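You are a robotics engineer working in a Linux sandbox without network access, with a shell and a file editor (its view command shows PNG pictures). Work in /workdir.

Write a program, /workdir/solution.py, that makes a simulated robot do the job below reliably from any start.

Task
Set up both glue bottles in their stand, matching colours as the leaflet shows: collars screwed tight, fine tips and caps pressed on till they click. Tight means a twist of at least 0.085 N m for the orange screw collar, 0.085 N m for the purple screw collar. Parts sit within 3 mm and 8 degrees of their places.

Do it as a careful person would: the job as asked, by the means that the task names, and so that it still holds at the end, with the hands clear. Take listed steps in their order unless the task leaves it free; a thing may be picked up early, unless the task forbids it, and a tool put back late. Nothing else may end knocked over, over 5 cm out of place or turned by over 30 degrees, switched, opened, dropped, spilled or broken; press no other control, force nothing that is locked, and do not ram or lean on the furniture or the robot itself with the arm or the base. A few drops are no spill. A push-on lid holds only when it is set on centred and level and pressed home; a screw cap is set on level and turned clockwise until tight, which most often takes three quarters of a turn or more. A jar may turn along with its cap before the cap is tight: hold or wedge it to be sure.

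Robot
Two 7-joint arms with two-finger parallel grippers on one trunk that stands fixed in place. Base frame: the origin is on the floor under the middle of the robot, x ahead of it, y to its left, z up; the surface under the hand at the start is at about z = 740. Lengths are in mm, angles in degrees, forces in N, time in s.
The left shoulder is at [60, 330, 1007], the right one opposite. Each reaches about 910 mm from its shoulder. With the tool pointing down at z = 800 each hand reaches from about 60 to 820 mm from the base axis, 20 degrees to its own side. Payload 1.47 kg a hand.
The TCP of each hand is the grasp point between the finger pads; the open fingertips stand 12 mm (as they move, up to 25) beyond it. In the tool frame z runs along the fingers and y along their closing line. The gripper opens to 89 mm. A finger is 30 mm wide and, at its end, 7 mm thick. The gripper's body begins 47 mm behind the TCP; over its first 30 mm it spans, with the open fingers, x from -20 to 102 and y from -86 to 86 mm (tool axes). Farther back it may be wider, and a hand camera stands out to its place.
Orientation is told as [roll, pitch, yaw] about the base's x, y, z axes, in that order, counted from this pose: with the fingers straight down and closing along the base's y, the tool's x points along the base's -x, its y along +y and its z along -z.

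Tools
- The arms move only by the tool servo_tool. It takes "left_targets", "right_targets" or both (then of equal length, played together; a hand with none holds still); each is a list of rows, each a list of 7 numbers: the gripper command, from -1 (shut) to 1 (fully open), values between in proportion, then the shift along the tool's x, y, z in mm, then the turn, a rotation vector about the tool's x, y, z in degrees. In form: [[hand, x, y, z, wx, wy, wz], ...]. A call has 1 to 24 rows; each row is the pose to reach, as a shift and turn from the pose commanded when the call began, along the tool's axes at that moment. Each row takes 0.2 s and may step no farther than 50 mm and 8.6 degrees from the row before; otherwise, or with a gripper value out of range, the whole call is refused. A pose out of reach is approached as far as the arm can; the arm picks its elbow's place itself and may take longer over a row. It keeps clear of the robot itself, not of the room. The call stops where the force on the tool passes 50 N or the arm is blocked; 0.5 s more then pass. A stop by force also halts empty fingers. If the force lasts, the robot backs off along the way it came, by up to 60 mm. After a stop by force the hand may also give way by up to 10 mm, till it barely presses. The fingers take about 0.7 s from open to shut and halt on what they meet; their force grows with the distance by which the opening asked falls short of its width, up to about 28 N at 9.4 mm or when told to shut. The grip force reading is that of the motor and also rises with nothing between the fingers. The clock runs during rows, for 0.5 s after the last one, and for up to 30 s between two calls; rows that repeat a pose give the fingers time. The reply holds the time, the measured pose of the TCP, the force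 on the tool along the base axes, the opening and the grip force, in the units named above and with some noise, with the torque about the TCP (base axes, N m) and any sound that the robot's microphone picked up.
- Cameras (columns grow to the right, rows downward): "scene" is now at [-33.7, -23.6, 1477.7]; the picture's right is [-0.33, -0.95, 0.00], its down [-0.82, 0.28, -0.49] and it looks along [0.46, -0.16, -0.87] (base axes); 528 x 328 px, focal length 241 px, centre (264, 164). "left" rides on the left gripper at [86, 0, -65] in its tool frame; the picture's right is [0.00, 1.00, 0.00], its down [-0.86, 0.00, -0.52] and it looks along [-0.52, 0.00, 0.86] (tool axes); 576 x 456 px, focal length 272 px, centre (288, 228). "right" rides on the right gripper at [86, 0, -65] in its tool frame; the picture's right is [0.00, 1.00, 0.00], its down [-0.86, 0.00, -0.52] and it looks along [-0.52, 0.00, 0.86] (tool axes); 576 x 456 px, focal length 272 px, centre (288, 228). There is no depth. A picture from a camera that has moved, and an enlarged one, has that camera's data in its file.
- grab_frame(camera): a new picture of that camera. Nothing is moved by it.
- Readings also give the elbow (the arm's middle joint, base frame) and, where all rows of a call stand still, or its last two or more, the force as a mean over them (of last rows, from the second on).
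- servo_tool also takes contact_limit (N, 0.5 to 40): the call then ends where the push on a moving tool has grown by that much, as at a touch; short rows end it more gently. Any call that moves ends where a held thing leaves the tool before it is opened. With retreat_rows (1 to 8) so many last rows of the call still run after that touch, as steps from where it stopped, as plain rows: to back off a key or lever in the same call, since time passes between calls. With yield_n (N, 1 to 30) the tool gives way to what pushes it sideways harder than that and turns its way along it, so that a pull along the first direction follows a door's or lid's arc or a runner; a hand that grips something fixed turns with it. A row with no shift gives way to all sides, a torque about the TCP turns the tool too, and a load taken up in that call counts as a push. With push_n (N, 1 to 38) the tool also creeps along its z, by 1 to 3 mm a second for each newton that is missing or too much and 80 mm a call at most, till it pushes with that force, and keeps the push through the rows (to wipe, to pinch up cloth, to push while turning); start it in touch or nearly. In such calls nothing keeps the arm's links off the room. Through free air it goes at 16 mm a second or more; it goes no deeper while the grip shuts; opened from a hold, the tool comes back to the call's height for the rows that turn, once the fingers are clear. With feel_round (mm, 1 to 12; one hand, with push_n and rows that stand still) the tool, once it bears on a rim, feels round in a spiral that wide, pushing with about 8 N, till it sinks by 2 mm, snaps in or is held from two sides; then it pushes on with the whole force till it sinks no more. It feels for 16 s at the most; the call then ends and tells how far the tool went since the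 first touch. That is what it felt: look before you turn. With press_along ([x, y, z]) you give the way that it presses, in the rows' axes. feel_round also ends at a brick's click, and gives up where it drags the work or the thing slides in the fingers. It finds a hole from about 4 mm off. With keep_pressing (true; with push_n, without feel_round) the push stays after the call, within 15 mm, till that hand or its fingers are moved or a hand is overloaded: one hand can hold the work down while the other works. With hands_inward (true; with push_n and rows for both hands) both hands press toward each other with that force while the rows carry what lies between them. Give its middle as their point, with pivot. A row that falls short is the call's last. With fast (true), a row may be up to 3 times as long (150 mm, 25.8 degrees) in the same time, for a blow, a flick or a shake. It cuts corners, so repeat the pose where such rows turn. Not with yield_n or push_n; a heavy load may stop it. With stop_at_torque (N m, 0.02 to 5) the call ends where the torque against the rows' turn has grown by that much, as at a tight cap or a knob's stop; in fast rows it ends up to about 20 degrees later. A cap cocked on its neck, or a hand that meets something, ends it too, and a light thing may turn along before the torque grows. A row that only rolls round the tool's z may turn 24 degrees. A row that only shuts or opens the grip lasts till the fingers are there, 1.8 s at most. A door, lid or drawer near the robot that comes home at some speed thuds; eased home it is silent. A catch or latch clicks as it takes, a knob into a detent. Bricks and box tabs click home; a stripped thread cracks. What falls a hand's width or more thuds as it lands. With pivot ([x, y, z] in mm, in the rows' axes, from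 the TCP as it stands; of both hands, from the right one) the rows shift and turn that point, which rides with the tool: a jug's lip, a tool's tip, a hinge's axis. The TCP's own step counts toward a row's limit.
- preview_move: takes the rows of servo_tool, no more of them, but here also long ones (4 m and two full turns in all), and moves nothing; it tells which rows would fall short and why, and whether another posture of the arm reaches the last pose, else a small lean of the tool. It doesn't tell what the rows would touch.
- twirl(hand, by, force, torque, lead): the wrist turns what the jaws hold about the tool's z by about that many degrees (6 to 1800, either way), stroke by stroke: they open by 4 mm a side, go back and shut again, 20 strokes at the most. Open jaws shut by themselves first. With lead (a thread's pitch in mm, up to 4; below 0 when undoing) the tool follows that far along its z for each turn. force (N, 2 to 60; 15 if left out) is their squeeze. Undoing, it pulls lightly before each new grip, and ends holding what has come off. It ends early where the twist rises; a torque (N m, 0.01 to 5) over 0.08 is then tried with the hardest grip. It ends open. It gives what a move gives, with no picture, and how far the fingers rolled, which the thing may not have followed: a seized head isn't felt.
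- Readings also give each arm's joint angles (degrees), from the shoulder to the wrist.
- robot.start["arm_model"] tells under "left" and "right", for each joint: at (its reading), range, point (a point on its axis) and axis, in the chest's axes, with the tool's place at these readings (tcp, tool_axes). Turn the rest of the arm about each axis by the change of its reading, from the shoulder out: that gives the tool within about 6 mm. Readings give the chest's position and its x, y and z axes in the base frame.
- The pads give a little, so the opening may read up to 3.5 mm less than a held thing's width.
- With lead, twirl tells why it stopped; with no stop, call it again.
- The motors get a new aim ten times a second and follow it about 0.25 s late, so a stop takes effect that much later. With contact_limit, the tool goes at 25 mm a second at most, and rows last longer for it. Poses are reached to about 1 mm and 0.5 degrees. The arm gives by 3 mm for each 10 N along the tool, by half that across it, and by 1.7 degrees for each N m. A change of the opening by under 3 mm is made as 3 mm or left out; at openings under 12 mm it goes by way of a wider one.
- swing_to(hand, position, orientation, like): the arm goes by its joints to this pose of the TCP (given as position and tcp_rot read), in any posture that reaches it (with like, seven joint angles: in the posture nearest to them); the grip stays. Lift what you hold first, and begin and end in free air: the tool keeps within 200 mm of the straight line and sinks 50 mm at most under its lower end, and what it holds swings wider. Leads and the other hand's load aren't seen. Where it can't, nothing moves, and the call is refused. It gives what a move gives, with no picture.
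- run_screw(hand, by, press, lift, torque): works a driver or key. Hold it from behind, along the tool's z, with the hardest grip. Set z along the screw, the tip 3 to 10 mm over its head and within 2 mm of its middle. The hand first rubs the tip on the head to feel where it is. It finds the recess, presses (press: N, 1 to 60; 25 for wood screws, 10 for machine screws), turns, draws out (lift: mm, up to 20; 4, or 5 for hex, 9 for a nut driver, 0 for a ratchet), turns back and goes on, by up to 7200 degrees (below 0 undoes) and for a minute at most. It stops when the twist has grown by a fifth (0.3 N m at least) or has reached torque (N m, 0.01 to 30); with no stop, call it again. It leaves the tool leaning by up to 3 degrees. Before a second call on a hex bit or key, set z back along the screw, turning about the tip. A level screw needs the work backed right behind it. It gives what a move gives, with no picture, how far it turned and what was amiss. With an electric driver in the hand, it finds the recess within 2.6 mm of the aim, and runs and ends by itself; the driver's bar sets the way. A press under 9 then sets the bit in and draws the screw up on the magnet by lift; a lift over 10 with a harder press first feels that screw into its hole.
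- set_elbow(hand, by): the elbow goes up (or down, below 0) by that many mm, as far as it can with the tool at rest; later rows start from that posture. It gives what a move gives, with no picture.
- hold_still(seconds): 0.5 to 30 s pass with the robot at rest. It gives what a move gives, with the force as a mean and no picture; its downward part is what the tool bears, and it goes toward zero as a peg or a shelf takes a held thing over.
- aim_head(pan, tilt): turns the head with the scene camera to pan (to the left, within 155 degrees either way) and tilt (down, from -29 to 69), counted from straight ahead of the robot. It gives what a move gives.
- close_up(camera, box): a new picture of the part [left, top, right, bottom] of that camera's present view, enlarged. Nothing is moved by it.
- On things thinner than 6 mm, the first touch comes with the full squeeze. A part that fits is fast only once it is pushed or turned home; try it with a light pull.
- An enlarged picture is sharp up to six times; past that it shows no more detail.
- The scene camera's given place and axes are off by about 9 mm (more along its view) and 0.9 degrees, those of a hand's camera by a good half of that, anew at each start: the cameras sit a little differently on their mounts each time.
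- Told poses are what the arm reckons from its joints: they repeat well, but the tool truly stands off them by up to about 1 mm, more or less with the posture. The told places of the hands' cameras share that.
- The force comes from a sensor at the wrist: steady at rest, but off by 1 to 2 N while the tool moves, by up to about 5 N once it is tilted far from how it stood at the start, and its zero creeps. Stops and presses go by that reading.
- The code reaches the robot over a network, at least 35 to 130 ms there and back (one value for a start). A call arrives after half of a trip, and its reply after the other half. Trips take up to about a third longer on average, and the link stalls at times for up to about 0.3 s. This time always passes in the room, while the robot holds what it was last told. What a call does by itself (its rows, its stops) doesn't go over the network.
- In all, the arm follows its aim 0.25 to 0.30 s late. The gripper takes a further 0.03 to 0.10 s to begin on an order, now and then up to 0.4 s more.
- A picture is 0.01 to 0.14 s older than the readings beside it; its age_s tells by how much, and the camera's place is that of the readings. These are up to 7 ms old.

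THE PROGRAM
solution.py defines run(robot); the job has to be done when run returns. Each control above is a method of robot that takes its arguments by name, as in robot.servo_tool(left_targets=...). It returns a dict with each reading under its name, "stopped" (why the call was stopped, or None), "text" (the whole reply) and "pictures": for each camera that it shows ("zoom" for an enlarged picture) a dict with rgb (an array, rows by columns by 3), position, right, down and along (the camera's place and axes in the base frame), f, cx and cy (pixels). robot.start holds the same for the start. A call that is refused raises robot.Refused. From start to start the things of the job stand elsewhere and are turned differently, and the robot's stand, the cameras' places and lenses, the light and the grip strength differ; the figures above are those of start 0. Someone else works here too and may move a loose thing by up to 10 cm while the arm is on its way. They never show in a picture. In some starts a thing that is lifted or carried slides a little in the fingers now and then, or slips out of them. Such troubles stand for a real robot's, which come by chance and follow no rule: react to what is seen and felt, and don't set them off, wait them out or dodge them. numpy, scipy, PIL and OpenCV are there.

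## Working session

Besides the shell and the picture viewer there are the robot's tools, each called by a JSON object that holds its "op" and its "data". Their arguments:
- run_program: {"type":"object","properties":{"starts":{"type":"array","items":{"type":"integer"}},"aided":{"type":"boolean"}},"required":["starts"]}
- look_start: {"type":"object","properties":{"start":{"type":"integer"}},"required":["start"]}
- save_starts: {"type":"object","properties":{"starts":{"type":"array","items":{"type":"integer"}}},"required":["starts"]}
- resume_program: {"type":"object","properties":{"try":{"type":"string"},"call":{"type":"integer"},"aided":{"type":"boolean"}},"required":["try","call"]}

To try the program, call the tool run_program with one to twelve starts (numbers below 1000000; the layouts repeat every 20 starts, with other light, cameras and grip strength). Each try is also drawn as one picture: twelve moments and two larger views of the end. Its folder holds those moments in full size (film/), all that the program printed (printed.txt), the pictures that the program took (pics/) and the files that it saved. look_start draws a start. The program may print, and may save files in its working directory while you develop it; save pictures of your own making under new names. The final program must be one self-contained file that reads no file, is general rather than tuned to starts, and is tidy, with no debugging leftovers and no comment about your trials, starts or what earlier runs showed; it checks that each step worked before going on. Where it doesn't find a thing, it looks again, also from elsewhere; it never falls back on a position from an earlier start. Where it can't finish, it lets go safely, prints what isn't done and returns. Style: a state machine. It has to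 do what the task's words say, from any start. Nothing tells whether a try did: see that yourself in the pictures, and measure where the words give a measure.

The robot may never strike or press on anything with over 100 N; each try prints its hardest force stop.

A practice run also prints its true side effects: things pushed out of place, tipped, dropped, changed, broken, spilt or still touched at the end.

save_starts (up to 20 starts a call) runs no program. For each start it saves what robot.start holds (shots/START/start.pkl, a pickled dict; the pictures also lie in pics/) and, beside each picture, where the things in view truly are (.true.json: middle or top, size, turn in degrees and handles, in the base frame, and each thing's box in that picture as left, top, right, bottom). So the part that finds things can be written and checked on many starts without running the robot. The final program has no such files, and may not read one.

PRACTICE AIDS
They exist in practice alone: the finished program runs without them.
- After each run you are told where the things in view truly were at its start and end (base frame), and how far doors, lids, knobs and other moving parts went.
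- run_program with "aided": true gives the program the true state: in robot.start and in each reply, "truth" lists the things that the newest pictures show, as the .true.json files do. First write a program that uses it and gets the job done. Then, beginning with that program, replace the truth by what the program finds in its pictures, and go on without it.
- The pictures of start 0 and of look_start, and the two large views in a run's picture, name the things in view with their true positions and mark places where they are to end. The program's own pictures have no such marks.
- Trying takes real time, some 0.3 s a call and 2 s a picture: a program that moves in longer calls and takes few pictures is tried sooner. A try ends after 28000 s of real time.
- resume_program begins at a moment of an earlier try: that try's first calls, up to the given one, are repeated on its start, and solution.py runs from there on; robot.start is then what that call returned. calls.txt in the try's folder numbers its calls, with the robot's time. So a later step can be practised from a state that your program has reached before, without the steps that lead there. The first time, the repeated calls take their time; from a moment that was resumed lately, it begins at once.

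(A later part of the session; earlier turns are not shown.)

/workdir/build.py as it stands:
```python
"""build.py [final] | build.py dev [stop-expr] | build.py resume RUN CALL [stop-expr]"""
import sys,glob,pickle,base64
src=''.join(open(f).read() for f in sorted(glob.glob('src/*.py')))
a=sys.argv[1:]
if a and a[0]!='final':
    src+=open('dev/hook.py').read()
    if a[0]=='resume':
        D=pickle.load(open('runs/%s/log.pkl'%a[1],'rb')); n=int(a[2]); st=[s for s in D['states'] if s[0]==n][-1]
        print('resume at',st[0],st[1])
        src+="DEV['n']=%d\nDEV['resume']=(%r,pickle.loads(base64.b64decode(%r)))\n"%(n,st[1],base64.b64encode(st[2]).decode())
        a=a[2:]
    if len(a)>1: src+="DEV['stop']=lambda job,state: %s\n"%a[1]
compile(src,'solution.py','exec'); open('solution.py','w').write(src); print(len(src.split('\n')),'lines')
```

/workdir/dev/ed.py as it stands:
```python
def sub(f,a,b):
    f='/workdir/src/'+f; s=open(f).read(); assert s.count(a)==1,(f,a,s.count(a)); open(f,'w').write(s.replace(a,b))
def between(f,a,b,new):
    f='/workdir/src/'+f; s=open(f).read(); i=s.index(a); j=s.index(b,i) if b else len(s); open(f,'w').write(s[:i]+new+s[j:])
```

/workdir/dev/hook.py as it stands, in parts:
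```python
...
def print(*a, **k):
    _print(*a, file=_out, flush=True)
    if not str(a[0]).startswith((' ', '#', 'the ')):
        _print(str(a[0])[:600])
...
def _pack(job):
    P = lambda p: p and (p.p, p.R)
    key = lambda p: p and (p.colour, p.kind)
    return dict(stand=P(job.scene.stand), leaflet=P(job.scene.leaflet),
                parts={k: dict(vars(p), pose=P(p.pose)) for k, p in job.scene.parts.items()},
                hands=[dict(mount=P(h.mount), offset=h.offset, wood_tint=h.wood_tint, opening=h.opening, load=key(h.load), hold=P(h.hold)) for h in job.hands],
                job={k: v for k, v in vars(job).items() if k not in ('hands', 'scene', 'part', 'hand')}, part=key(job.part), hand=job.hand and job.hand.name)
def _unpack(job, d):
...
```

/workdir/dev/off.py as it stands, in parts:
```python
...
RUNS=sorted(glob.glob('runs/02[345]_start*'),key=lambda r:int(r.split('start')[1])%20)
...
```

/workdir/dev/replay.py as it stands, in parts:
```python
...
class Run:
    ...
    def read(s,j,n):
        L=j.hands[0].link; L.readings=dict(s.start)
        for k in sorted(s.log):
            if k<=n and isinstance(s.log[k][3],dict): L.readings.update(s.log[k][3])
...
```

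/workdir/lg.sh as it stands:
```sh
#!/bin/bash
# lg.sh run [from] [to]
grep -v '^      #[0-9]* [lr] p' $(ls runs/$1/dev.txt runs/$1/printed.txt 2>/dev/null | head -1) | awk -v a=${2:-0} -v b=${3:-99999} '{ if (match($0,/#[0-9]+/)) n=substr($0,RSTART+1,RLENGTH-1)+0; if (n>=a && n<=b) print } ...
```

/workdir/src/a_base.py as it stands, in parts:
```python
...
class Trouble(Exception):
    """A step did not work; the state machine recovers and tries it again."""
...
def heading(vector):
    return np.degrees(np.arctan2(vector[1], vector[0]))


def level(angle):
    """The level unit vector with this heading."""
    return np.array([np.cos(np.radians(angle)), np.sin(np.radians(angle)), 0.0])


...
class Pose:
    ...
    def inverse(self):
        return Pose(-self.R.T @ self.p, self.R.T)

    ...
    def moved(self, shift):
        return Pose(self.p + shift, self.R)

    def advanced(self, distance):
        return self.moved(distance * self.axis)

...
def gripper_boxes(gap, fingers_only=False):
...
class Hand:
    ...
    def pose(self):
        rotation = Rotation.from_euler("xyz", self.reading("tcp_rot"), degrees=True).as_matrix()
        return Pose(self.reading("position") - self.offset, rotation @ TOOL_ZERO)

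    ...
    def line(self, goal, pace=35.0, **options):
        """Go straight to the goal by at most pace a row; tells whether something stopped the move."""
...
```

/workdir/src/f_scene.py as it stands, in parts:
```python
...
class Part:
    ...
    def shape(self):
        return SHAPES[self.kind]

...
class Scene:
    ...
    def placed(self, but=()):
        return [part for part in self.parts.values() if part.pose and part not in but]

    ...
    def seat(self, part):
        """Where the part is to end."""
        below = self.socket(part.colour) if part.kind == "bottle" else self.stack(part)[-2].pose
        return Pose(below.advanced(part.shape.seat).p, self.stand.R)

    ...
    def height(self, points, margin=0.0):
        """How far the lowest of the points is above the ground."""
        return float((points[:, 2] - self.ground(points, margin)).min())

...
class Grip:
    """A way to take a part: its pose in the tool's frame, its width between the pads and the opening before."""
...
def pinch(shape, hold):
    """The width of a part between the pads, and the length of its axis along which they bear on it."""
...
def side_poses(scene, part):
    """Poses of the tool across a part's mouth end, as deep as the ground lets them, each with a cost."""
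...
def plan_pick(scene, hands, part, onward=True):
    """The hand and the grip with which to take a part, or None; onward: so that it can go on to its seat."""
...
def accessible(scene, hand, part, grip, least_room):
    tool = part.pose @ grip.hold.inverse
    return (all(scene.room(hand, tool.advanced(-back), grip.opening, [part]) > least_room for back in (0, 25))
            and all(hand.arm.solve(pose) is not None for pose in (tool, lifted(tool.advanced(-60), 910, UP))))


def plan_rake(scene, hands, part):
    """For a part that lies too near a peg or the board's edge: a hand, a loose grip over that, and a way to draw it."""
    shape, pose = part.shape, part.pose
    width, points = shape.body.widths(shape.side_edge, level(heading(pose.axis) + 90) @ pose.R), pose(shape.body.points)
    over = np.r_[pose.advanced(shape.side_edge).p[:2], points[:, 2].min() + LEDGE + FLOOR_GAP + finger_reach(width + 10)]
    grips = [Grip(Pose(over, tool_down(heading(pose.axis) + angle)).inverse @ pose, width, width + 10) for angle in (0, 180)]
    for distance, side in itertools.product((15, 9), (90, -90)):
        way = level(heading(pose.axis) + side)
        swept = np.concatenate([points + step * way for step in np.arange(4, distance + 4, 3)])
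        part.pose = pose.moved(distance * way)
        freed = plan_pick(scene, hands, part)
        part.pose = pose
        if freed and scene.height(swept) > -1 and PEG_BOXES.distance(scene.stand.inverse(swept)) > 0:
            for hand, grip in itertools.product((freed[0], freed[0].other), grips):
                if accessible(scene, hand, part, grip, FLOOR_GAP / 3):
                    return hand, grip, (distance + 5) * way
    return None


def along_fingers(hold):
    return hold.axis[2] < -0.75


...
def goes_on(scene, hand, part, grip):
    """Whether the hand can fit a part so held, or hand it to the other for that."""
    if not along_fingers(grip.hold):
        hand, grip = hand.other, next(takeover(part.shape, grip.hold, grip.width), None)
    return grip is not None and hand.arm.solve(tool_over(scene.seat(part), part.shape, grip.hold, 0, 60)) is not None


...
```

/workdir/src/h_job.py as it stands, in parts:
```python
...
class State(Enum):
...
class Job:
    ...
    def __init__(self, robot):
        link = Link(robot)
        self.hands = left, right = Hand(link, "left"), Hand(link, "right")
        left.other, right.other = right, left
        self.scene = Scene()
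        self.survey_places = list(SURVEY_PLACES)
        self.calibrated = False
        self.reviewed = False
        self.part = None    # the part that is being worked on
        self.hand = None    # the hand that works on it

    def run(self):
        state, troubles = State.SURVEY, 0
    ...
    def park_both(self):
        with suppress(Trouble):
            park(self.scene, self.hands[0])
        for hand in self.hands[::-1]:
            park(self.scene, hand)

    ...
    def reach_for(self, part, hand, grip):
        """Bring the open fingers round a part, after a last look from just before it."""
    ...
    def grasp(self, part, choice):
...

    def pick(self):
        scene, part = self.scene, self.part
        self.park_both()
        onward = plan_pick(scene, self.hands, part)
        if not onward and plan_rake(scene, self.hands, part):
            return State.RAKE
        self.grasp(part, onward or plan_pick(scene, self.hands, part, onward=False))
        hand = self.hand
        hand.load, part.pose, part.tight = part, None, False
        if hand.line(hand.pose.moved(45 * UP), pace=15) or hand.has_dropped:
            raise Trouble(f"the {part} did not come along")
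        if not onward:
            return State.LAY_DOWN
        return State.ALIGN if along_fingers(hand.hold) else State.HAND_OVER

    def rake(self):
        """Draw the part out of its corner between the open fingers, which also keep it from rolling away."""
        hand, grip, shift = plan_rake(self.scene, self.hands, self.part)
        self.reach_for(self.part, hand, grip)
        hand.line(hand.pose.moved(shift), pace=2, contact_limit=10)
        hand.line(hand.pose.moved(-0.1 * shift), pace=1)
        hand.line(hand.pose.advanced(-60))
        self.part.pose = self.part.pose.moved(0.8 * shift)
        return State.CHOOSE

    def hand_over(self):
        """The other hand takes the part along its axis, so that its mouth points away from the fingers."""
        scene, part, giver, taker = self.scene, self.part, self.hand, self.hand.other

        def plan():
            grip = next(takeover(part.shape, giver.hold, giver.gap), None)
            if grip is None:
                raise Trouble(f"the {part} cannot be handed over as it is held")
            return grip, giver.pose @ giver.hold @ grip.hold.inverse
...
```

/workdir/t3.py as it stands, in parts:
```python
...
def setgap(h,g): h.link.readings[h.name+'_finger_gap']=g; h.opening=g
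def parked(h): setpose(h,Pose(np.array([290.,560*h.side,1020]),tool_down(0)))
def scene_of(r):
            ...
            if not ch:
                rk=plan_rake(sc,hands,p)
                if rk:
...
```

```bash
cd /workdir && python t3.py 2>&1 | sed 's/ ln0//g' | cut -c1-230
```

```text
_start0  | obo r r27 L18 | pbo r r16 L18 | oco r r27 L11 | pco r ln1 r38 L11 | oti r r24 L8 | !!purple tip no grip | oca r r40 L9 | pca l ln12 r40 L8 2s
start21  | obo r r33 L18 | pbo l r29 L18 | oco l ln1 r21 L11 | pco r ln1 r11 L11 | oti r r40 L8 | pti r r40 L8 a | oca r r40 L9 | pca l ln12 r8 L4 1s
start22  | obo r r15 L18 | pbo l r40 L18 | oco l ln1 r14 L11 | pco r r15 L11 | oti l r8 L8 | pti l r40 L8 | oca r ln25 r40 L9 | pca r ln12 r40 L8 2s
start23  | obo r r29 L18 | pbo l r40 L18 | oco l r40 L11 | pco r ln1 r11 L11 | oti l r31 L8 | pti l r40 L8 | oca r r7 L17 | pca l r8 L11 2s
start44  | obo r r28 L14 | pbo r r15 L18 | oco l ln1 r19 L11 | pco r ln1 r40 L11 | oti l r28 L8 | pti r r40 L8 | ##RAKE r [-19.65  -3.73   0.  ] | oca r r9 L9 | pca l r8 L9 a 2s
_start4  | obo r r29 L12 | pbo r r14 L18 | oco l ln1 r19 L11 | pco r ln1 r40 L11 | oti l r28 L8 | pti r r40 L8 | ##RAKE r [-19.62  -3.86   0.  ] | oca r r9 L9 | pca l r8 L9 a 2s
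_start5  | obo l r40 L28 | pbo l ln12 r22 L32 a | oco l ln1 r27 L11 | pco l ln1 r16 L11 | oti l r3 L10 a | pti l r22 L8 | oca r r40 L9 | ##RAKE r [-19.56   4.15   0.  ] | pca r r40 L9 2s
start45  | obo l r40 L28 | pbo l ln12 r24 L32 a | oco l r28 L11 | pco l r15 L11 | oti l r3 L10 a | pti l r22 L8 | oca r r40 L9 | ##RAKE r [-19.55   4.2    0.  ] | pca r r40 L9 2s
start26  | obo l r20 L18 | pbo l r40 L18 | oco l r25 L11 | pco r r40 L11 | oti l r40 L8 | pti r r11 L8 | oca r r40 L9 a | pca l r40 L9 1s
start27  | obo l r40 L18 | pbo l r40 L18 | oco l ln1 r40 L11 | pco r r20 L11 | ##RAKE r [-18.27  -8.13   0.  ] | oti r r32 L8 | pti r r8 L8 | ##RAKE l [ 14.74 -13.51   0.  ] | oca l ln12 r40 L4 | pca l r17 L9 2s
start28  | obo r r34 L18 | pbo l r38 L18 | oco l r17 L11 | pco l ln1 r40 L11 | oti l r3 L8 | pti r r14 L8 | oca r r8 L9 | pca l ln12 r40 L8 a 1s
start29  | obo r r33 L18 | pbo r r23 L18 | oco l ln1 r23 L11 | pco r ln1 r21 L11 | oti l r8 L8 | pti r r23 L8 | oca r r40 L9 | ##RAKE l [ -0.15 -20.     0.  ] | pca l r9 L9 2s
start30  | obo r r40 L18 | pbo l r28 L18 | oco l ln1 r40 L11 | pco r ln1 r10 L11 | oti l r40 L8 | pti r r40 L8 | oca r r10 L17 | pca l r33 L9 1s
start31  | obo l r30 L18 | pbo l r40 L18 | oco l ln1 r17 L11 | pco r ln1 r40 L11 | oti l r40 L8 | pti r r10 L8 | oca r r11 L9 | pca l r33 L9 1s
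start32  | obo l r23 L18 | pbo l r19 L18 | oco r ln1 r22 L11 | pco r r8 L11 | oti l r40 L8 | ##RAKE r [ 16.36 -11.5    0.  ] | pti r ln12 r8 L5 | oca l r40 L9 | pca l r40 L9 2s
start33  | obo r r40 L18 | pbo r r23 L18 | oco l ln1 r40 L11 | pco r r40 L11 | oti l r40 L8 | pti r r40 L8 | oca r r8 L17 | pca l r35 L9 1s
start34  | obo r r29 L18 | pbo l r31 L18 | oco l ln1 r11 L11 | pco l ln23 r40 L11 | ##RAKE l [  5.79 -19.14   0.  ] | oti l r8 L8 | pti l ln12 r40 L6 | oca r r40 L9 | pca l r40 L9 2s
start35  | obo l r10 L18 | pbo l r11 L18 | oco l ln1 r8 L11 | pco l r24 L11 | oti l r3 L8 | pti r r40 L8 | oca r r40 L9 a | pca l r22 L9 2s
start36  | obo r r34 L18 | pbo l r33 L18 | oco l ln1 r12 L11 | pco l ln22 r40 L11 | oti l r15 L8 | pti l r40 L8 | oca r r40 L9 | pca l r40 L9 1s
start37  | obo r r35 L18 | pbo l r40 L18 | oco l ln1 r35 L11 | pco r ln1 r40 L5 | oti r ln12 r40 L6 | pti l r34 L8 | oca r r40 L9 | pca l r40 L9 1s
start38  | obo r r32 L18 | pbo l r40 L18 | oco l ln1 r35 L11 | pco r ln1 r9 L11 | oti l r40 L8 | pti l r40 L8 | oca r r26 L9 | pca l r40 L9 1s
start39  | obo r r40 L18 | pbo l r37 L18 | oco r r40 L11 | pco r ln1 r25 L11 | ##RAKE l [-4.59 19.47  0.  ] | oti l r8 L8 | pti r r40 L8 | oca l r40 L9 a | pca l r17 L9 2s
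```

```bash
cd /workdir && cat > t9.py <<'EOF'
exec(open('t3.py').read().split("if __name__")[0])
r=[x for x in RUNS if x.endswith('start0')][0]
sc,hands=scene_of(r)
for h in hands: parked(h); setgap(h,89)
for p in sc.parts.values():
    if p.kind in('bottle','collar') or str(p)=='orange tip': p.pose=sc.seat(p); p.fitted=True
p=sc.parts['purple','tip']; print(sc.stand.p,sc.stand.inverse(p.pose.p),sc.stand.inverse(p.middle),p.pose.axis,[(str(q),sc.stand.inverse(q.middle).round()) for q in sc.placed() if not q.fitted])
def diag(p):
  for tool,cost in sorted(side_poses(sc,p),key=lambda x:x[1])[:400]:
    hold=tool.inverse@p.pose; w,l=pinch(p.shape,hold)
    if l<4: continue
    for spare in (14,8):
        g=Grip(hold,w,w+spare); floor=min(sc.height(tool(gripper_boxes(round(gap)).points),2) for gap in (w,g.opening))
        if floor>FLOOR_GAP-.1: print('%.0f w%.1f l%.1f fl%.1f'%(cost,w,l,floor),hold.p,hold.axis,[accessible(sc,h,p,g,3) for h in hands],[goes_on(sc,h,p,g) for h in hands]); break
diag(p); pose=p.pose
for d in (15,9):
  for side in (90,-90):
    p.pose=pose.moved(d*level(heading(pose.axis)+side)); print(d,side,sc.stand.inverse(p.pose.p),sc.height(p.pose(p.shape.body.points))); diag(p)
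EOF
python t9.py | cut -c1-150 | head -60
```

```text
[429.82 -70.07 777.44] [-177.92  123.5   -30.09] [-182.43  114.02  -29.78] [-0.43 -0.9   0.03] [('purple tip', array([-182.,  114.,  -30.])), ('orange
15 90 [-164.37  117.05  -30.09] -8.800155262672774
15 -90 [-191.46  129.95  -30.09] 0.19945980243028316
18 w13.5 l10.0 fl0.9 [-0.01 -0.   18.99] [-1.    0.   -0.03] [True, True] [False, False]
20 w13.5 l5.0 fl0.8 [-6.27  0.   23.24] [-0.97  0.   -0.24] [True, False] [False, False]
20 w13.5 l10.0 fl3.4 [-0.01 -0.   21.45] [-1.    0.   -0.03] [True, True] [False, False]
22 w13.5 l5.5 fl0.9 [-10.76   0.    20.58] [-0.89  0.   -0.45] [True, False] [False, False]
22 w13.5 l10.0 fl0.9 [ 0.01  0.   18.99] [ 1.   -0.   -0.03] [True, False] [False, False]
23 w13.5 l4.0 fl0.9 [-12.12   0.    19.94] [-0.89  0.   -0.45] [True, False] [False, False]
24 w13.5 l7.5 fl0.9 [-8.95  0.   21.42] [-0.89  0.   -0.45] [True, False] [False, False]
24 w13.5 l10.0 fl0.9 [-1.54 -0.   21.82] [-0.97  0.   -0.24] [True, False] [False, False]
24 w13.5 l5.0 fl0.8 [ 6.27  0.   23.24] [ 0.97 -0.   -0.24] [True, False] [False, False]
24 w13.5 l10.0 fl3.4 [ 0.01  0.   21.45] [ 1.   -0.   -0.03] [True, False] [False, False]
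26 w13.5 l5.5 fl0.9 [10.76  0.   20.58] [ 0.89 -0.   -0.45] [True, False] [False, False]
26 w9.2 l5.0 fl3.4 [-0.44 -0.   24.66] [-0.97  0.   -0.24] [True, False] [False, False]
27 w13.5 l4.0 fl0.9 [12.12  0.   19.94] [ 0.89 -0.   -0.45] [True, False] [False, False]
28 w13.5 l7.5 fl0.9 [ 8.95  0.   21.42] [ 0.89 -0.   -0.45] [True, False] [False, False]
28 w13.5 l10.0 fl0.9 [ 1.54  0.   21.82] [ 0.97 -0.   -0.24] [True, False] [False, False]
30 w13.5 l6.5 fl0.9 [-3.51  0.   23.96] [-0.89  0.   -0.45] [True, False] [False, False]
30 w13.5 l5.0 fl0.9 [-11.95  -0.    20.05] [-0.69  0.   -0.73] [True, False] [False, False]
30 w9.2 l5.0 fl3.4 [ 0.44  0.   24.66] [ 0.97 -0.   -0.24] [True, False] [False, False]
32 w13.5 l7.0 fl0.9 [-10.53   0.    21.46] [-0.69  0.   -0.73] [True, False] [False, False]
34 w13.5 l6.5 fl0.9 [ 3.51  0.   23.96] [ 0.89 -0.   -0.45] [True, False] [False, False]
38 w13.5 l5.5 fl0.9 [-6.29 -0.   25.7 ] [-0.69  0.   -0.73] [True, False] [False, False]
75 w13.5 l4.5 fl0.9 [-12.7    0.    19.29] [ 0.73 -0.    0.69] [True, False] [False, False]
9 90 [-169.79  119.63  -30.09] -5.646615580943603
9 -90 [-186.04  127.37  -30.09] 0.19945980243028316
22 w13.5 l5.0 fl0.9 [-10.87   0.    20.82] [-0.89  0.   -0.45] [True, False] [False, False]
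26 w13.5 l5.0 fl0.9 [10.87  0.   20.82] [ 0.89 -0.   -0.45] [True, False] [False, False]
26 w9.2 l5.0 fl0.9 [-0.44 -0.   24.66] [-0.97  0.   -0.24] [True, False] [False, False]
30 w9.2 l5.0 fl0.9 [ 0.44  0.   24.66] [ 0.97 -0.   -0.24] [True, False] [False, False]
32 w13.5 l7.0 fl0.9 [-10.53   0.    21.46] [-0.69  0.   -0.73] [True, False] [False, False]
38 w13.5 l5.5 fl0.9 [-6.29 -0.   25.7 ] [-0.69  0.   -0.73] [True, False] [False, False]
75 w13.5 l4.5 fl0.9 [-12.7    0.    19.29] [ 0.73 -0.    0.69] [True, False] [False, False]
```

```bash
cd /workdir && cat > /tmp/e.py <<'EOF'
exec(open('/workdir/dev/ed.py').read())
sub('f_scene.py','def plan_rake(scene, hands, part):','def plan_rake(scene, hands, part, onward):')
sub('f_scene.py','freed = plan_pick(scene, hands, part)','freed = plan_pick(scene, hands, part, onward)')
between('h_job.py','    def pick(self):','    def hand_over(self):','''    def pick(self):
        """Take the part in a grip that leads on to its seat; failing that, rake it free or lay it somewhere better."""
        scene, part = self.scene, self.part
        self.park_both()
        for onward in (True, False):
            choice = plan_pick(scene, self.hands, part, onward)
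            self.raking = None if choice else plan_rake(scene, self.hands, part, onward)
            if self.raking:
                return State.RAKE
            if choice:
                break
        self.grasp(part, choice)
        hand = self.hand
        hand.load, part.pose, part.tight = part, None, False
        if hand.line(hand.pose.moved(45 * UP), pace=15) or hand.has_dropped:
            raise Trouble(f"the {part} did not come along")
        if not onward:
            return State.LAY_DOWN
        return State.ALIGN if along_fingers(hand.hold) else State.HAND_OVER

    def rake(self):
        """Draw the part out of its corner between the open fingers, which also keep it from rolling away."""
        hand, grip, shift = self.raking
        self.reach_for(self.part, hand, grip)
        hand.line(hand.pose.moved(shift), pace=2, contact_limit=10)
        hand.line(hand.pose.moved(-0.1 * shift), pace=1)
        hand.line(hand.pose.advanced(-60))
        self.part.pose = self.part.pose.moved(0.8 * shift)
        return State.CHOOSE

''')
sub('h_job.py','''        self.hand = None    # the hand that works on it
''','''        self.hand = None    # the hand that works on it
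        self.raking = None  # the plan to rake it free
''')
s=open('/workdir/dev/hook.py').read().replace("('hands', 'scene', 'part', 'hand')","('hands', 'scene', 'part', 'hand', 'raking')"); open('/workdir/dev/hook.py','w').write(s)
s=open('/workdir/t3.py').read()
s=s.replace("rk=plan_rake(sc,hands,p)","rk=plan_rake(sc,hands,p,True) or (not plan_pick(sc,hands,p,False) and plan_rake(sc,hands,p,False))")
open('/workdir/t3.py','w').write(s)
EOF
python /tmp/e.py; python t3.py 2>&1 | sed 's/ ln0//g' | grep '!!' | cut -c1-230; python build.py dev
```

```text
_start0  | obo r r27 L18 | pbo r r16 L18 | oco r r27 L11 | pco r ln1 r38 L11 | oti r r24 L8 | ##RAKE l [-18.04   8.64   0.  ] | pti l!!RELAY ln12 r40 L5 !!NOOFFER | oca r r40 L9 | pca l ln12 r40 L8 3s
1905 lines
```

{"op": "run_program", "data": {"starts": [40,46,47,48,49,50,51,52,53,55,57,58], "aided": true}}

```text
start 40: the program ran to its end; ended at 1117 s after 770 calls; force stops 0; side effects: none; picture: runs/029_start40/film.png
truly, at the start (base frame, mm): orange label glue bottle middle [465.0, -248.0, 787.0], turned -125.0 degrees; purple label glue bottle middle [565.0, -231.0, 778.0], turned -159.0 degrees; orange screw collar middle [292.0, -2.0, 761.0], turned -7.0 degrees; orange fine tip middle [418.0, 109.0, 756.0], turned 68.0 degrees; orange tall cap middle [393.0, -405.0, 747.0], turned 104.0 degrees; purple screw collar middle [325.0, -400.0, 752.0], turned -55.0 degrees; purple tall cap middle [252.0, 172.0, 752.0], turned 112.0 degrees; glue bottle stand middle [430.0, -70.0, 763.0], turned -90.0 degrees; glue parts board middle [395.0, -70.0, 749.0], turned -90.0 degrees; foam sticker f middle [540.0, -573.0, 754.0], turned -90.0 degrees; glue bottle leaflet middle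 [712.0, -109.0, 873.0], turned -92.0 degrees; red foam heart middle [537.0, -639.0, 754.0], turned -90.0 degrees; foam sticker p middle [618.0, -573.0, 754.0], turned -90.0 degrees; foam sticker c middle [618.0, -639.0, 754.0], turned -90.0 degrees; foam sticker o middle [540.0, -705.0, 754.0], turned -90.0 degrees; foam sticker r middle [696.0, -573.0, 754.0], turned -90.0 degrees
truly, at the end (base frame, mm): orange label glue bottle middle [431.0, -30.0, 793.0], turned 91.0 degrees; purple label glue bottle middle [430.0, -110.0, 793.0], turned -90.0 degrees; orange screw collar middle [431.0, -30.0, 832.0], turned -61.0 degrees; orange fine tip middle [431.0, -30.0, 854.0], turned 19.0 degrees; orange tall cap middle [431.0, -30.0, 862.0], turned 0.0 degrees; purple screw collar middle [430.0, -110.0, 832.0], turned -36.0 degrees; purple fine tip middle [430.0, -110.0, 854.0], turned 105.0 degrees; purple tall cap middle [430.0, -110.0, 862.0], turned 147.0 degrees; foam sticker f middle [540.0, -573.0, 754.0], turned -90.0 degrees; red foam heart middle [537.0, -639.0, 754.0], turned -90.0 degrees; foam sticker o middle [540.0, -705.0, 754.0], turned -90.0 degrees; foam sticker p middle [618.0, -573.0, 754.0], turned -90.0 degrees; foam sticker c middle [618.0, -639.0, 754.0], turned -90.0 degrees; foam sticker n middle [618.0, -705.0, 754.0], turned -90.0 degrees
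PICK: the orange tip is not where it was
both glue bottles are set up

start 46: the program ran to its end; ended at 1016 s after 697 calls; force stops 0; side effects: none; picture: runs/029_start46/film.png
truly, at the start (base frame, mm): orange label glue bottle middle [641.0, -72.0, 778.0], turned -98.0 degrees; purple label glue bottle middle [568.0, 409.0, 787.0], turned 75.0 degrees; orange screw collar middle [399.0, 304.0, 761.0], turned -143.0 degrees; orange fine tip middle [395.0, 377.0, 756.0], turned -48.0 degrees; orange tall cap middle [407.0, -97.0, 756.0], turned 34.0 degrees; purple screw collar middle [448.0, -222.0, 752.0], turned 64.0 degrees; purple fine tip middle [376.0, -106.0, 756.0], turned -61.0 degrees; purple tall cap middle [386.0, 176.0, 756.0], turned 41.0 degrees; glue bottle stand middle [530.0, 130.0, 763.0], turned -90.0 degrees; glue parts board middle [495.0, 130.0, 749.0], turned -90.0 degrees; foam sticker f middle [640.0, -373.0, 754.0], turned -90.0 degrees; red foam heart middle [637.0, -439.0, 754.0], turned -90.0 degrees; foam sticker p middle [718.0, -373.0, 754.0], turned -90.0 degrees; foam sticker c middle [718.0, -439.0, 754.0], turned -90.0 degrees; glue bottle leaflet middle [791.0, 19.0, 873.0], turned -95.0 degrees; foam sticker o middle [640.0, -505.0, 754.0], turned -90.0 degrees
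truly, at the end (base frame, mm): orange label glue bottle middle [530.0, 170.0, 793.0], turned 90.0 degrees; purple label glue bottle middle [530.0, 90.0, 793.0], turned 91.0 degrees; orange screw collar middle [530.0, 170.0, 832.0], turned -138.0 degrees; orange fine tip middle [530.0, 170.0, 854.0], turned -16.0 degrees; orange tall cap middle [530.0, 170.0, 862.0], turned -163.0 degrees; purple screw collar middle [530.0, 90.0, 832.0], turned 52.0 degrees; purple fine tip middle [530.0, 90.0, 854.0], turned -18.0 degrees; purple tall cap middle [530.0, 90.0, 862.0], turned 16.0 degrees; foam sticker o middle [640.0, -505.0, 754.0], turned -90.0 degrees
both glue bottles are set up

start 47: the program ran to its end; ended at 1099 s after 743 calls; force stops 0; side effects: none; picture: runs/029_start47/film.png
truly, at the start (base frame, mm): orange label glue bottle middle [497.0, -62.0, 787.0], turned 85.0 degrees; purple label glue bottle middle [513.0, 360.0, 787.0], turned 2.0 degrees; orange screw collar middle [290.0, 110.0, 761.0], turned 38.0 degrees; orange fine tip middle [261.0, 262.0, 749.0], turned -156.0 degrees; orange tall cap middle [315.0, -186.0, 747.0], turned -133.0 degrees; purple screw collar middle [292.0, -129.0, 761.0], turned -46.0 degrees; purple fine tip middle [299.0, -16.0, 756.0], turned -78.0 degrees; purple tall cap middle [343.0, 348.0, 756.0], turned -25.0 degrees; foam sticker f middle [540.0, -373.0, 754.0], turned -90.0 degrees; foam sticker p middle [618.0, -373.0, 754.0], turned -90.0 degrees; glue bottle stand middle [430.0, 130.0, 763.0], turned -90.0 degrees; red foam heart middle [537.0, -439.0, 754.0], turned -90.0 degrees; glue parts board middle [395.0, 130.0, 749.0], turned -90.0 degrees; foam sticker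 c middle [618.0, -439.0, 754.0], turned -90.0 degrees; foam sticker r middle [696.0, -373.0, 754.0], turned -90.0 degrees; foam sticker o middle [540.0, -505.0, 754.0], turned -90.0 degrees
truly, at the end (base frame, mm): orange label glue bottle middle [431.0, 170.0, 793.0], turned -88.0 degrees; purple label glue bottle middle [430.0, 88.0, 793.0], turned 90.0 degrees; orange screw collar middle [431.0, 170.0, 832.0], turned 96.0 degrees; orange fine tip middle [431.0, 170.0, 854.0], turned 23.0 degrees; orange tall cap middle [431.0, 170.0, 862.0], turned 16.0 degrees; purple screw collar middle [430.0, 88.0, 832.0], turned -87.0 degrees; purple fine tip middle [430.0, 89.0, 854.0], turned -18.0 degrees; purple tall cap middle [430.0, 89.0, 862.0], turned 16.0 degrees; foam sticker o middle [540.0, -505.0, 754.0], turned -90.0 degrees; red foam heart middle [537.0, -439.0, 754.0], turned -90.0 degrees; foam sticker f middle [540.0, -373.0, 754.0], turned -90.0 degrees; foam sticker n middle [618.0, -505.0, 754.0], turned -90.0 degrees; foam sticker c middle [618.0, -439.0, 754.0], turned -90.0 degrees
both glue bottles are set up

start 48: the program ran to its end; ended at 1048 s after 720 calls; force stops 0; side effects: none; picture: runs/029_start48/film.png
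truly, at the start (base frame, mm): orange label glue bottle middle [521.0, -84.0, 787.0], turned -59.0 degrees; purple label glue bottle middle [562.0, 255.0, 778.0], turned -89.0 degrees; orange screw collar middle [229.0, 5.0, 752.0], turned 74.0 degrees; orange fine tip middle [328.0, 304.0, 756.0], turned 26.0 degrees; orange tall cap middle [355.0, -111.0, 756.0], turned -75.0 degrees; purple screw collar middle [294.0, 12.0, 761.0], turned 119.0 degrees; purple fine tip middle [320.0, -177.0, 756.0], turned 16.0 degrees; purple tall cap middle [266.0, 232.0, 756.0], turned 57.0 degrees; glue bottle stand middle [430.0, 80.0, 763.0], turned -90.0 degrees; glue parts board middle [395.0, 80.0, 749.0], turned -90.0 degrees; foam sticker f middle [540.0, -423.0, 754.0], turned -90.0 degrees; glue bottle leaflet middle [689.0, -12.0, 873.0], turned -99.0 degrees; red foam heart middle [537.0, -489.0, 754.0], turned -90.0 degrees; foam sticker p middle [618.0, -423.0, 754.0], turned -90.0 degrees; foam sticker c middle [618.0, -489.0, 754.0], turned -90.0 degrees; foam sticker o middle [540.0, -555.0, 754.0], turned -90.0 degrees
truly, at the end (base frame, mm): orange label glue bottle middle [430.0, 121.0, 793.0], turned -87.0 degrees; purple label glue bottle middle [430.0, 40.0, 793.0], turned 91.0 degrees; orange screw collar middle [430.0, 121.0, 832.0], turned 141.0 degrees; orange fine tip middle [430.0, 121.0, 854.0], turned 18.0 degrees; orange tall cap middle [430.0, 121.0, 862.0], turned -16.0 degrees; purple screw collar middle [430.0, 40.0, 832.0], turned 169.0 degrees; purple fine tip middle [430.0, 40.0, 854.0], turned -22.0 degrees; purple tall cap middle [430.0, 40.0, 862.0], turned 164.0 degrees; foam sticker o middle [540.0, -555.0, 754.0], turned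 -90.0 degrees; red foam heart middle [537.0, -489.0, 754.0], turned -90.0 degrees; foam sticker f middle [540.0, -423.0, 754.0], turned -90.0 degrees; foam sticker n middle [618.0, -555.0, 754.0], turned -90.0 degrees; foam sticker c middle [618.0, -489.0, 754.0], turned -90.0 degrees; foam sticker p middle [618.0, -423.0, 754.0], turned -90.0 degrees
both glue bottles are set up

start 49: the program ran to its end; ended at 1072 s after 705 calls; force stops 0; side effects: none; picture: runs/029_start49/film.png
truly, at the start (base frame, mm): orange label glue bottle middle [601.0, -169.0, 787.0], turned -123.0 degrees; purple label glue bottle middle [670.0, -91.0, 787.0], turned 11.0 degrees; orange screw collar middle [462.0, 296.0, 761.0], turned -36.0 degrees; orange fine tip middle [583.0, 315.0, 756.0], turned -38.0 degrees; orange tall cap middle [554.0, -240.0, 756.0], turned -15.0 degrees; purple screw collar middle [511.0, -250.0, 761.0], turned 60.0 degrees; purple fine tip middle [425.0, -67.0, 756.0], turned -52.0 degrees; purple tall cap middle [477.0, 232.0, 756.0], turned -91.0 degrees; glue parts board middle [545.0, 30.0, 749.0], turned -90.0 degrees; glue bottle stand middle [580.0, 30.0, 763.0], turned -90.0 degrees
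truly, at the end (base frame, mm): orange label glue bottle middle [580.0, 69.0, 793.0], turned 91.0 degrees; purple label glue bottle middle [579.0, -11.0, 793.0], turned -88.0 degrees; orange screw collar middle [580.0, 69.0, 832.0], turned -31.0 degrees; orange fine tip middle [580.0, 69.0, 854.0], turned 23.0 degrees; orange tall cap middle [580.0, 69.0, 862.0], turned -12.0 degrees; purple screw collar middle [579.0, -11.0, 832.0], turned 63.0 degrees; purple fine tip middle [579.0, -11.0, 854.0], turned -17.0 degrees; purple tall cap middle [579.0, -11.0, 862.0], turned -43.0 degrees
both glue bottles are set up

start 50: the program ran to its end; ended at 1013 s after 704 calls; force stops 0; side effects: none; picture: runs/029_start50/film.png
truly, at the start (base frame, mm): orange label glue bottle middle [578.0, -176.0, 787.0], turned 60.0 degrees; purple label glue bottle middle [603.0, 227.0, 787.0], turned 150.0 degrees; orange screw collar middle [372.0, 84.0, 761.0], turned -143.0 degrees; orange fine tip middle [405.0, 161.0, 756.0], turned -131.0 degrees; orange tall cap middle [495.0, -132.0, 756.0], turned 80.0 degrees; purple screw collar middle [498.0, -174.0, 761.0], turned -136.0 degrees; purple fine tip middle [424.0, -263.0, 749.0], turned -138.0 degrees; purple tall cap middle [394.0, 287.0, 756.0], turned 73.0 degrees; glue bottle stand middle [530.0, 30.0, 763.0], turned -90.0 degrees; glue parts board middle [495.0, 30.0, 749.0], turned -90.0 degrees
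truly, at the end (base frame, mm): orange label glue bottle middle [530.0, 71.0, 793.0], turned -89.0 degrees; purple label glue bottle middle [530.0, -10.0, 793.0], turned -89.0 degrees; orange screw collar middle [530.0, 71.0, 832.0], turned -102.0 degrees; orange fine tip middle [530.0, 71.0, 854.0], turned -25.0 degrees; orange tall cap middle [530.0, 71.0, 862.0], turned 15.0 degrees; purple screw collar middle [530.0, -10.0, 832.0], turned 174.0 degrees; purple fine tip middle [530.0, -10.0, 854.0], turned -19.0 degrees; purple tall cap middle [530.0, -10.0, 862.0], turned 17.0 degrees; red foam heart middle [637.0, -539.0, 754.0], turned -90.0 degrees; foam sticker o middle [640.0, -605.0, 754.0], turned -90.0 degrees; foam sticker f middle [640.0, -473.0, 754.0], turned -90.0 degrees
both glue bottles are set up

start 51: the program ran to its end; ended at 1083 s after 717 calls; force stops 0; side effects: none; picture: runs/029_start51/film.png
truly, at the start (base frame, mm): orange label glue bottle middle [567.0, 76.0, 787.0], turned -60.0 degrees; purple label glue bottle middle [567.0, 232.0, 787.0], turned -1.0 degrees; orange screw collar middle [456.0, 346.0, 761.0], turned -23.0 degrees; orange fine tip middle [324.0, 273.0, 756.0], turned 139.0 degrees; orange tall cap middle [359.0, -75.0, 756.0], turned 102.0 degrees; purple screw collar middle [337.0, -208.0, 761.0], turned 13.0 degrees; purple fine tip middle [439.0, -112.0, 756.0], turned -2.0 degrees; purple tall cap middle [337.0, 154.0, 756.0], turned 124.0 degrees; glue bottle stand middle [480.0, 80.0, 763.0], turned -90.0 degrees; glue parts board middle [445.0, 80.0, 749.0], turned -90.0 degrees; glue bottle leaflet middle [770.0, 32.0, 873.0], turned -105.0 degrees; foam sticker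 f middle [590.0, -423.0, 754.0], turned -90.0 degrees
truly, at the end (base frame, mm): orange label glue bottle middle [480.0, 119.0, 793.0], turned 91.0 degrees; purple label glue bottle middle [480.0, 40.0, 793.0], turned 91.0 degrees; orange screw collar middle [480.0, 119.0, 832.0], turned -25.0 degrees; orange fine tip middle [480.0, 119.0, 854.0], turned 19.0 degrees; orange tall cap middle [480.0, 119.0, 862.0], turned 15.0 degrees; purple screw collar middle [480.0, 40.0, 832.0], turned -5.0 degrees; purple fine tip middle [480.0, 40.0, 854.0], turned -18.0 degrees; purple tall cap middle [480.0, 40.0, 862.0], turned 12.0 degrees; foam sticker o middle [590.0, -555.0, 754.0], turned -90.0 degrees; red foam heart middle [587.0, -489.0, 754.0], turned -90.0 degrees; foam sticker f middle [590.0, -423.0, 754.0], turned -90.0 degrees
both glue bottles are set up

start 52: the program ran to its end; ended at 1144 s after 787 calls; force stops 0; side effects: none; picture: runs/029_start52/film.png
truly, at the start (base frame, mm): orange label glue bottle middle [646.0, 2.0, 778.0], turned 79.0 degrees; purple label glue bottle middle [624.0, 78.0, 787.0], turned 24.0 degrees; orange screw collar middle [509.0, -183.0, 761.0], turned -11.0 degrees; orange fine tip middle [453.0, 258.0, 756.0], turned -49.0 degrees; orange tall cap middle [330.0, -40.0, 747.0], turned -51.0 degrees; purple screw collar middle [406.0, -196.0, 761.0], turned -131.0 degrees; purple fine tip middle [447.0, -208.0, 756.0], turned -35.0 degrees; purple tall cap middle [381.0, 217.0, 756.0], turned 13.0 degrees; glue bottle stand middle [530.0, -20.0, 763.0], turned -90.0 degrees; glue parts board middle [495.0, -20.0, 749.0], turned -90.0 degrees
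truly, at the end (base frame, mm): orange label glue bottle middle [531.0, 20.0, 793.0], turned -89.0 degrees; purple label glue bottle middle [530.0, -60.0, 793.0], turned 91.0 degrees; orange screw collar middle [531.0, 20.0, 832.0], turned -18.0 degrees; orange fine tip middle [531.0, 20.0, 854.0], turned -16.0 degrees; orange tall cap middle [531.0, 20.0, 862.0], turned 51.0 degrees; purple screw collar middle [530.0, -60.0, 832.0], turned -149.0 degrees; purple fine tip middle [530.0, -60.0, 854.0], turned -135.0 degrees; purple tall cap middle [530.0, -60.0, 862.0], turned -13.0 degrees; red foam heart middle [637.0, -589.0, 754.0], turned -90.0 degrees; foam sticker f middle [640.0, -523.0, 754.0], turned -90.0 degrees
both glue bottles are set up

start 53: the program ran to its end; ended at 1040 s after 685 calls; force stops 0; side effects: none; picture: runs/029_start53/film.png
truly, at the start (base frame, mm): orange label glue bottle middle [505.0, -230.0, 787.0], turned -38.0 degrees; purple label glue bottle middle [561.0, -83.0, 778.0], turned -61.0 degrees; orange screw collar middle [399.0, 369.0, 752.0], turned 177.0 degrees; orange fine tip middle [260.0, 161.0, 756.0], turned -173.0 degrees; orange tall cap middle [316.0, -96.0, 756.0], turned 104.0 degrees; purple screw collar middle [341.0, -319.0, 752.0], turned -151.0 degrees; purple fine tip middle [400.0, -170.0, 756.0], turned 108.0 degrees; purple tall cap middle [318.0, 288.0, 756.0], turned 26.0 degrees; glue bottle stand middle [430.0, 30.0, 763.0], turned -90.0 degrees; glue parts board middle [395.0, 30.0, 749.0], turned -90.0 degrees; glue bottle leaflet middle [708.0, 41.0, 873.0], turned -93.0 degrees; foam sticker f middle [540.0, -473.0, 754.0], turned -90.0 degrees; foam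 sticker p middle [618.0, -473.0, 754.0], turned -90.0 degrees
truly, at the end (base frame, mm): orange label glue bottle middle [430.0, 70.0, 793.0], turned -89.0 degrees; purple label glue bottle middle [430.0, -10.0, 793.0], turned -88.0 degrees; orange screw collar middle [430.0, 70.0, 832.0], turned 179.0 degrees; orange fine tip middle [430.0, 70.0, 854.0], turned -18.0 degrees; orange tall cap middle [430.0, 70.0, 862.0], turned -15.0 degrees; purple screw collar middle [430.0, -10.0, 832.0], turned -148.0 degrees; purple fine tip middle [430.0, -10.0, 854.0], turned -19.0 degrees; purple tall cap middle [430.0, -10.0, 862.0], turned 16.0 degrees; red foam heart middle [537.0, -539.0, 754.0], turned -90.0 degrees; foam sticker o middle [540.0, -605.0, 754.0], turned -90.0 degrees; foam sticker f middle [540.0, -473.0, 754.0], turned -90.0 degrees; foam sticker c middle [618.0, -539.0, 754.0], turned -90.0 degrees; foam sticker n middle [618.0, -605.0, 754.0], turned -90.0 degrees; foam sticker p middle [618.0, -473.0, 754.0], turned -90.0 degrees
both glue bottles are set up

start 55: the program ran to its end; ended at 1098 s after 732 calls; force stops 0; side effects: none; picture: runs/029_start55/film.png
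truly, at the start (base frame, mm): orange label glue bottle middle [546.0, 145.0, 787.0], turned -23.0 degrees; purple label glue bottle middle [545.0, 211.0, 787.0], turned 108.0 degrees; orange screw collar middle [438.0, 345.0, 761.0], turned -14.0 degrees; orange fine tip middle [333.0, 394.0, 756.0], turned 15.0 degrees; orange tall cap middle [251.0, 153.0, 747.0], turned 152.0 degrees; purple screw collar middle [347.0, -22.0, 761.0], turned -161.0 degrees; purple fine tip middle [417.0, -121.0, 756.0], turned -16.0 degrees; purple tall cap middle [371.0, 340.0, 756.0], turned 28.0 degrees; glue bottle stand middle [480.0, 130.0, 763.0], turned -90.0 degrees; glue bottle leaflet middle [718.0, 233.0, 873.0], turned -91.0 degrees; glue parts board middle [445.0, 130.0, 749.0], turned -90.0 degrees; foam sticker f middle [590.0, -373.0, 754.0], turned -90.0 degrees; foam sticker p middle [668.0, -373.0, 754.0], turned -90.0 degrees
truly, at the end (base frame, mm): orange label glue bottle middle [481.0, 170.0, 793.0], turned 93.0 degrees; purple label glue bottle middle [480.0, 89.0, 793.0], turned -89.0 degrees; orange screw collar middle [481.0, 170.0, 832.0], turned -18.0 degrees; orange fine tip middle [481.0, 170.0, 854.0], turned -163.0 degrees; orange tall cap middle [481.0, 170.0, 862.0], turned 9.0 degrees; purple screw collar middle [480.0, 89.0, 832.0], turned -104.0 degrees; purple fine tip middle [480.0, 89.0, 854.0], turned 29.0 degrees; purple tall cap middle [480.0, 89.0, 862.0], turned -11.0 degrees; foam sticker o middle [590.0, -505.0, 754.0], turned -90.0 degrees; red foam heart middle [587.0, -439.0, 754.0], turned -90.0 degrees; foam sticker f middle [590.0, -373.0, 754.0], turned -90.0 degrees
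ALIGN: the orange tip slipped out
both glue bottles are set up

start 57: the program ran to its end; ended at 1535 s after 997 calls; force stops 0; side effects: none; picture: runs/029_start57/film.png
truly, at the start (base frame, mm): orange label glue bottle middle [658.0, -60.0, 787.0], turned 180.0 degrees; purple label glue bottle middle [650.0, 297.0, 778.0], turned 63.0 degrees; orange screw collar middle [455.0, 114.0, 761.0], turned 178.0 degrees; orange fine tip middle [395.0, -29.0, 745.0], turned 176.0 degrees; orange tall cap middle [424.0, -242.0, 756.0], turned 50.0 degrees; purple screw collar middle [401.0, -131.0, 752.0], turned 70.0 degrees; purple fine tip middle [533.0, 145.0, 756.0], turned 73.0 degrees; purple tall cap middle [461.0, 255.0, 756.0], turned -70.0 degrees; glue parts board middle [545.0, -20.0, 749.0], turned -90.0 degrees; glue bottle stand middle [580.0, -20.0, 763.0], turned -90.0 degrees
truly, at the end (base frame, mm): orange label glue bottle middle [580.0, 19.0, 793.0], turned 90.0 degrees; purple label glue bottle middle [579.0, -61.0, 793.0], turned 91.0 degrees; orange screw collar middle [580.0, 19.0, 832.0], turned -156.0 degrees; orange fine tip middle [580.0, 19.0, 854.0], turned 135.0 degrees; orange tall cap middle [580.0, 19.0, 862.0], turned 17.0 degrees; purple screw collar middle [579.0, -61.0, 832.0], turned 52.0 degrees; purple fine tip middle [579.0, -61.0, 854.0], turned 22.0 degrees; purple tall cap middle [465.0, -22.0, 765.0], turned 92.0 degrees
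HAND_OVER: the purple cap slipped out
ALIGN: the purple cap sits askew in the fingers
PICK: the purple cap is not where it was
ALIGN: the purple cap sits askew in the fingers
ALIGN: the purple cap sits askew in the fingers
ALIGN: the purple cap sits askew in the fingers
ALIGN: the purple cap sits askew in the fingers
PICK: the purple cap is not where it was
PICK: the purple cap is not where it was
PICK: the purple cap is not where it was
ALIGN: the purple cap sits askew in the fingers
PICK: the purple cap is not where it was
PICK: the purple cap is not where it was
ALIGN: the purple cap sits askew in the fingers
not done: purple cap

start 58: the program ran to its end; ended at 1086 s after 698 calls; force stops 0; side effects: none; picture: runs/029_start58/film.png
truly, at the start (base frame, mm): orange label glue bottle middle [594.0, -106.0, 787.0], turned 133.0 degrees; purple label glue bottle middle [600.0, 242.0, 787.0], turned 2.0 degrees; orange screw collar middle [375.0, 39.0, 761.0], turned 86.0 degrees; orange fine tip middle [432.0, 341.0, 747.0], turned -105.0 degrees; orange tall cap middle [404.0, -108.0, 756.0], turned -20.0 degrees; purple screw collar middle [527.0, -145.0, 761.0], turned 172.0 degrees; purple fine tip middle [362.0, 102.0, 749.0], turned 114.0 degrees; purple tall cap middle [439.0, 179.0, 756.0], turned -70.0 degrees; foam sticker f middle [640.0, -473.0, 754.0], turned -90.0 degrees; glue bottle stand middle [530.0, 30.0, 763.0], turned -90.0 degrees; glue parts board middle [495.0, 30.0, 749.0], turned -90.0 degrees; foam sticker p middle [718.0, -473.0, 754.0], turned -90.0 degrees; red foam heart middle [637.0, -539.0, 754.0], turned -90.0 degrees; foam sticker r middle [796.0, -473.0, 754.0], turned -90.0 degrees; foam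 sticker c middle [718.0, -539.0, 754.0], turned -90.0 degrees; glue bottle leaflet middle [813.0, 63.0, 873.0], turned -98.0 degrees
truly, at the end (base frame, mm): orange label glue bottle middle [530.0, 69.0, 793.0], turned 92.0 degrees; purple label glue bottle middle [529.0, -11.0, 793.0], turned 93.0 degrees; orange screw collar middle [530.0, 69.0, 832.0], turned 124.0 degrees; orange fine tip middle [530.0, 69.0, 854.0], turned 1.0 degrees; orange tall cap middle [530.0, 69.0, 862.0], turned 14.0 degrees; purple screw collar middle [529.0, -11.0, 832.0], turned 156.0 degrees; purple fine tip middle [529.0, -11.0, 854.0], turned -23.0 degrees; purple tall cap middle [529.0, -11.0, 862.0], turned 15.0 degrees; red foam heart middle [637.0, -539.0, 754.0], turned -90.0 degrees; foam sticker o middle [640.0, -605.0, 754.0], turned -90.0 degrees
both glue bottles are set up
```

```bash
cd /workdir; n=$(./lg.sh 029_start57 | grep 'FIND purple cap' | head -1 | grep -o '^#[0-9]*' | tr -d '#'); W=160 ./lg.sh 029_start57 $n $((n+125)) | grep -v 'measure_fitted' | head -70
```

```text
    #659 check orange cap sup 0.97 miss 0.11 c[580.3  19.7 862.3] tilt 0.5 hd 89 | err[0.3 0.7 0.3] tilt 0 yaw 17.0
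the orange cap is in its place
#659 t982 cpu24 FIND purple cap left
    #663 recog purple cap sup 0.83 miss 0.18 c[460.3 254.6 755.8] tilt 88.6 hd 19 | err[ 0.3 -0.4 -0.2] tilt 90 yaw -70.0
#663 t989 cpu24 PICK purple cap left
    #668 reach_for purple cap sup 0.82 miss 0.17 c[459.8 254.4 756.8] tilt 89.2 hd 20 | err[-0.2 -0.6  0.8] tilt 90 yaw -70.0
    #673 shut left gap 14.4 for 14.9
#674 t1004 cpu24 HAND_OVER purple cap left
      #675 stopped (left hand): the held thing left the tool; the commanded pose is now the measured one []
HAND_OVER: the purple cap slipped out
#675 t1007 cpu24 RECOVER purple cap left
#676 t1008 cpu24 CHECK purple cap left
    #683 check purple cap sup 0.15 miss 0.38 c[587.4 -61.  865.7] tilt 8.6 hd 90 | err[ 145.4 -270.   100.7] tilt 180 yaw 66.0
#683 t1017 cpu25 FIND purple cap left
    #707 recog purple tip sup 0.76 miss 0.32 c[444.6 209.1 786.9] tilt 7.1 hd 85 | err[-134.4  270.1  -67.1] tilt 0 yaw 22.0
    #707 recog purple cap sup 0.77 miss 0.32 c[442.4 209.2 767.6] tilt 0.7 hd 101 | err[0.4 0.2 2.6] tilt 180 yaw 66.0
    #711 recog purple cap sup 0.67 miss 0.34 c[442.5 208.8 767.9] tilt 0.7 hd 83 | err[ 0.5 -0.2  2.9] tilt 180 yaw 66.0
#711 t1073 cpu28 PICK purple cap left
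    #715 reach_for purple cap sup 0.69 miss 0.34 c[440.7 209.6 765.7] tilt 0.4 hd 83 | err[-1.3  0.6  0.7] tilt 180 yaw 66.0
    #720 shut left gap 14.8 for 14.0
#721 t1088 cpu28 ALIGN purple cap left
    #728 measure_hold purple cap sup 0.66 miss 0.22 c[582.8 -59.5 905.8] tilt 6.8 hd 105 | err[0.8 0.5 0.8] tilt 179 yaw 88.0
ALIGN: the purple cap sits askew in the fingers
#728 t1097 cpu29 RECOVER purple cap left
#728 t1097 cpu29 LAY_DOWN purple cap left
      #733 stopped in row 10 (left hand): the force on the tool changed by as much as was asked; the commanded pose now lies on the row's line, as far along as 
#735 t1111 cpu29 FIND purple cap left
    #743 recog purple cap sup 0.66 miss 0.32 c[465.9 -19.2 767.9] tilt 0.5 hd 101 | err[-0.1 -0.2  2.9] tilt 180 yaw 178.0
#743 t1125 cpu29 PICK purple cap left
    #749 reach_for purple cap sup 0.41 miss 0.35 c[464.4 -19.8 765.6] tilt 0.2 hd 100 | err[-1.6 -0.8  0.6] tilt 180 yaw 178.0
PICK: the purple cap is not where it was
#749 t1136 cpu30 RECOVER purple cap right
#749 t1136 cpu30 FIND purple cap right
    #754 recog purple cap sup 0.65 miss 0.34 c[466.2 -19.1 768.1] tilt 0.2 hd 99 | err[ 0.2 -0.1  3.1] tilt 180 yaw 178.0
#754 t1142 cpu30 PICK purple cap right
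    #760 reach_for purple cap sup 0.50 miss 0.33 c[464.7 -20.  765.6] tilt 0.5 hd 98 | err[-1.3 -1.   0.6] tilt 180 yaw 178.0
    #764 shut right gap 14.4 for 14.0
#765 t1161 cpu30 ALIGN purple cap right
    #771 measure_hold purple cap sup 0.66 miss 0.24 c[581.5 -59.8 906.8] tilt 7.6 hd 60 | err[0.5 0.2 0.8] tilt 180 yaw 140.0
ALIGN: the purple cap sits askew in the fingers
#771 t1168 cpu31 RECOVER purple cap right
#771 t1168 cpu31 LAY_DOWN purple cap right
      #776 stopped in row 9 (right hand): the force on the tool changed by as much as was asked; the commanded pose now lies on the row's line, as far along as 
#778 t1182 cpu31 FIND purple cap right
    #783 recog purple cap sup 0.66 miss 0.33 c[465.  -21.2 767.9] tilt 0.6 hd 81 | err[0.  0.8 2.9] tilt 180 yaw 50.0
#783 t1190 cpu32 PICK purple cap right
```

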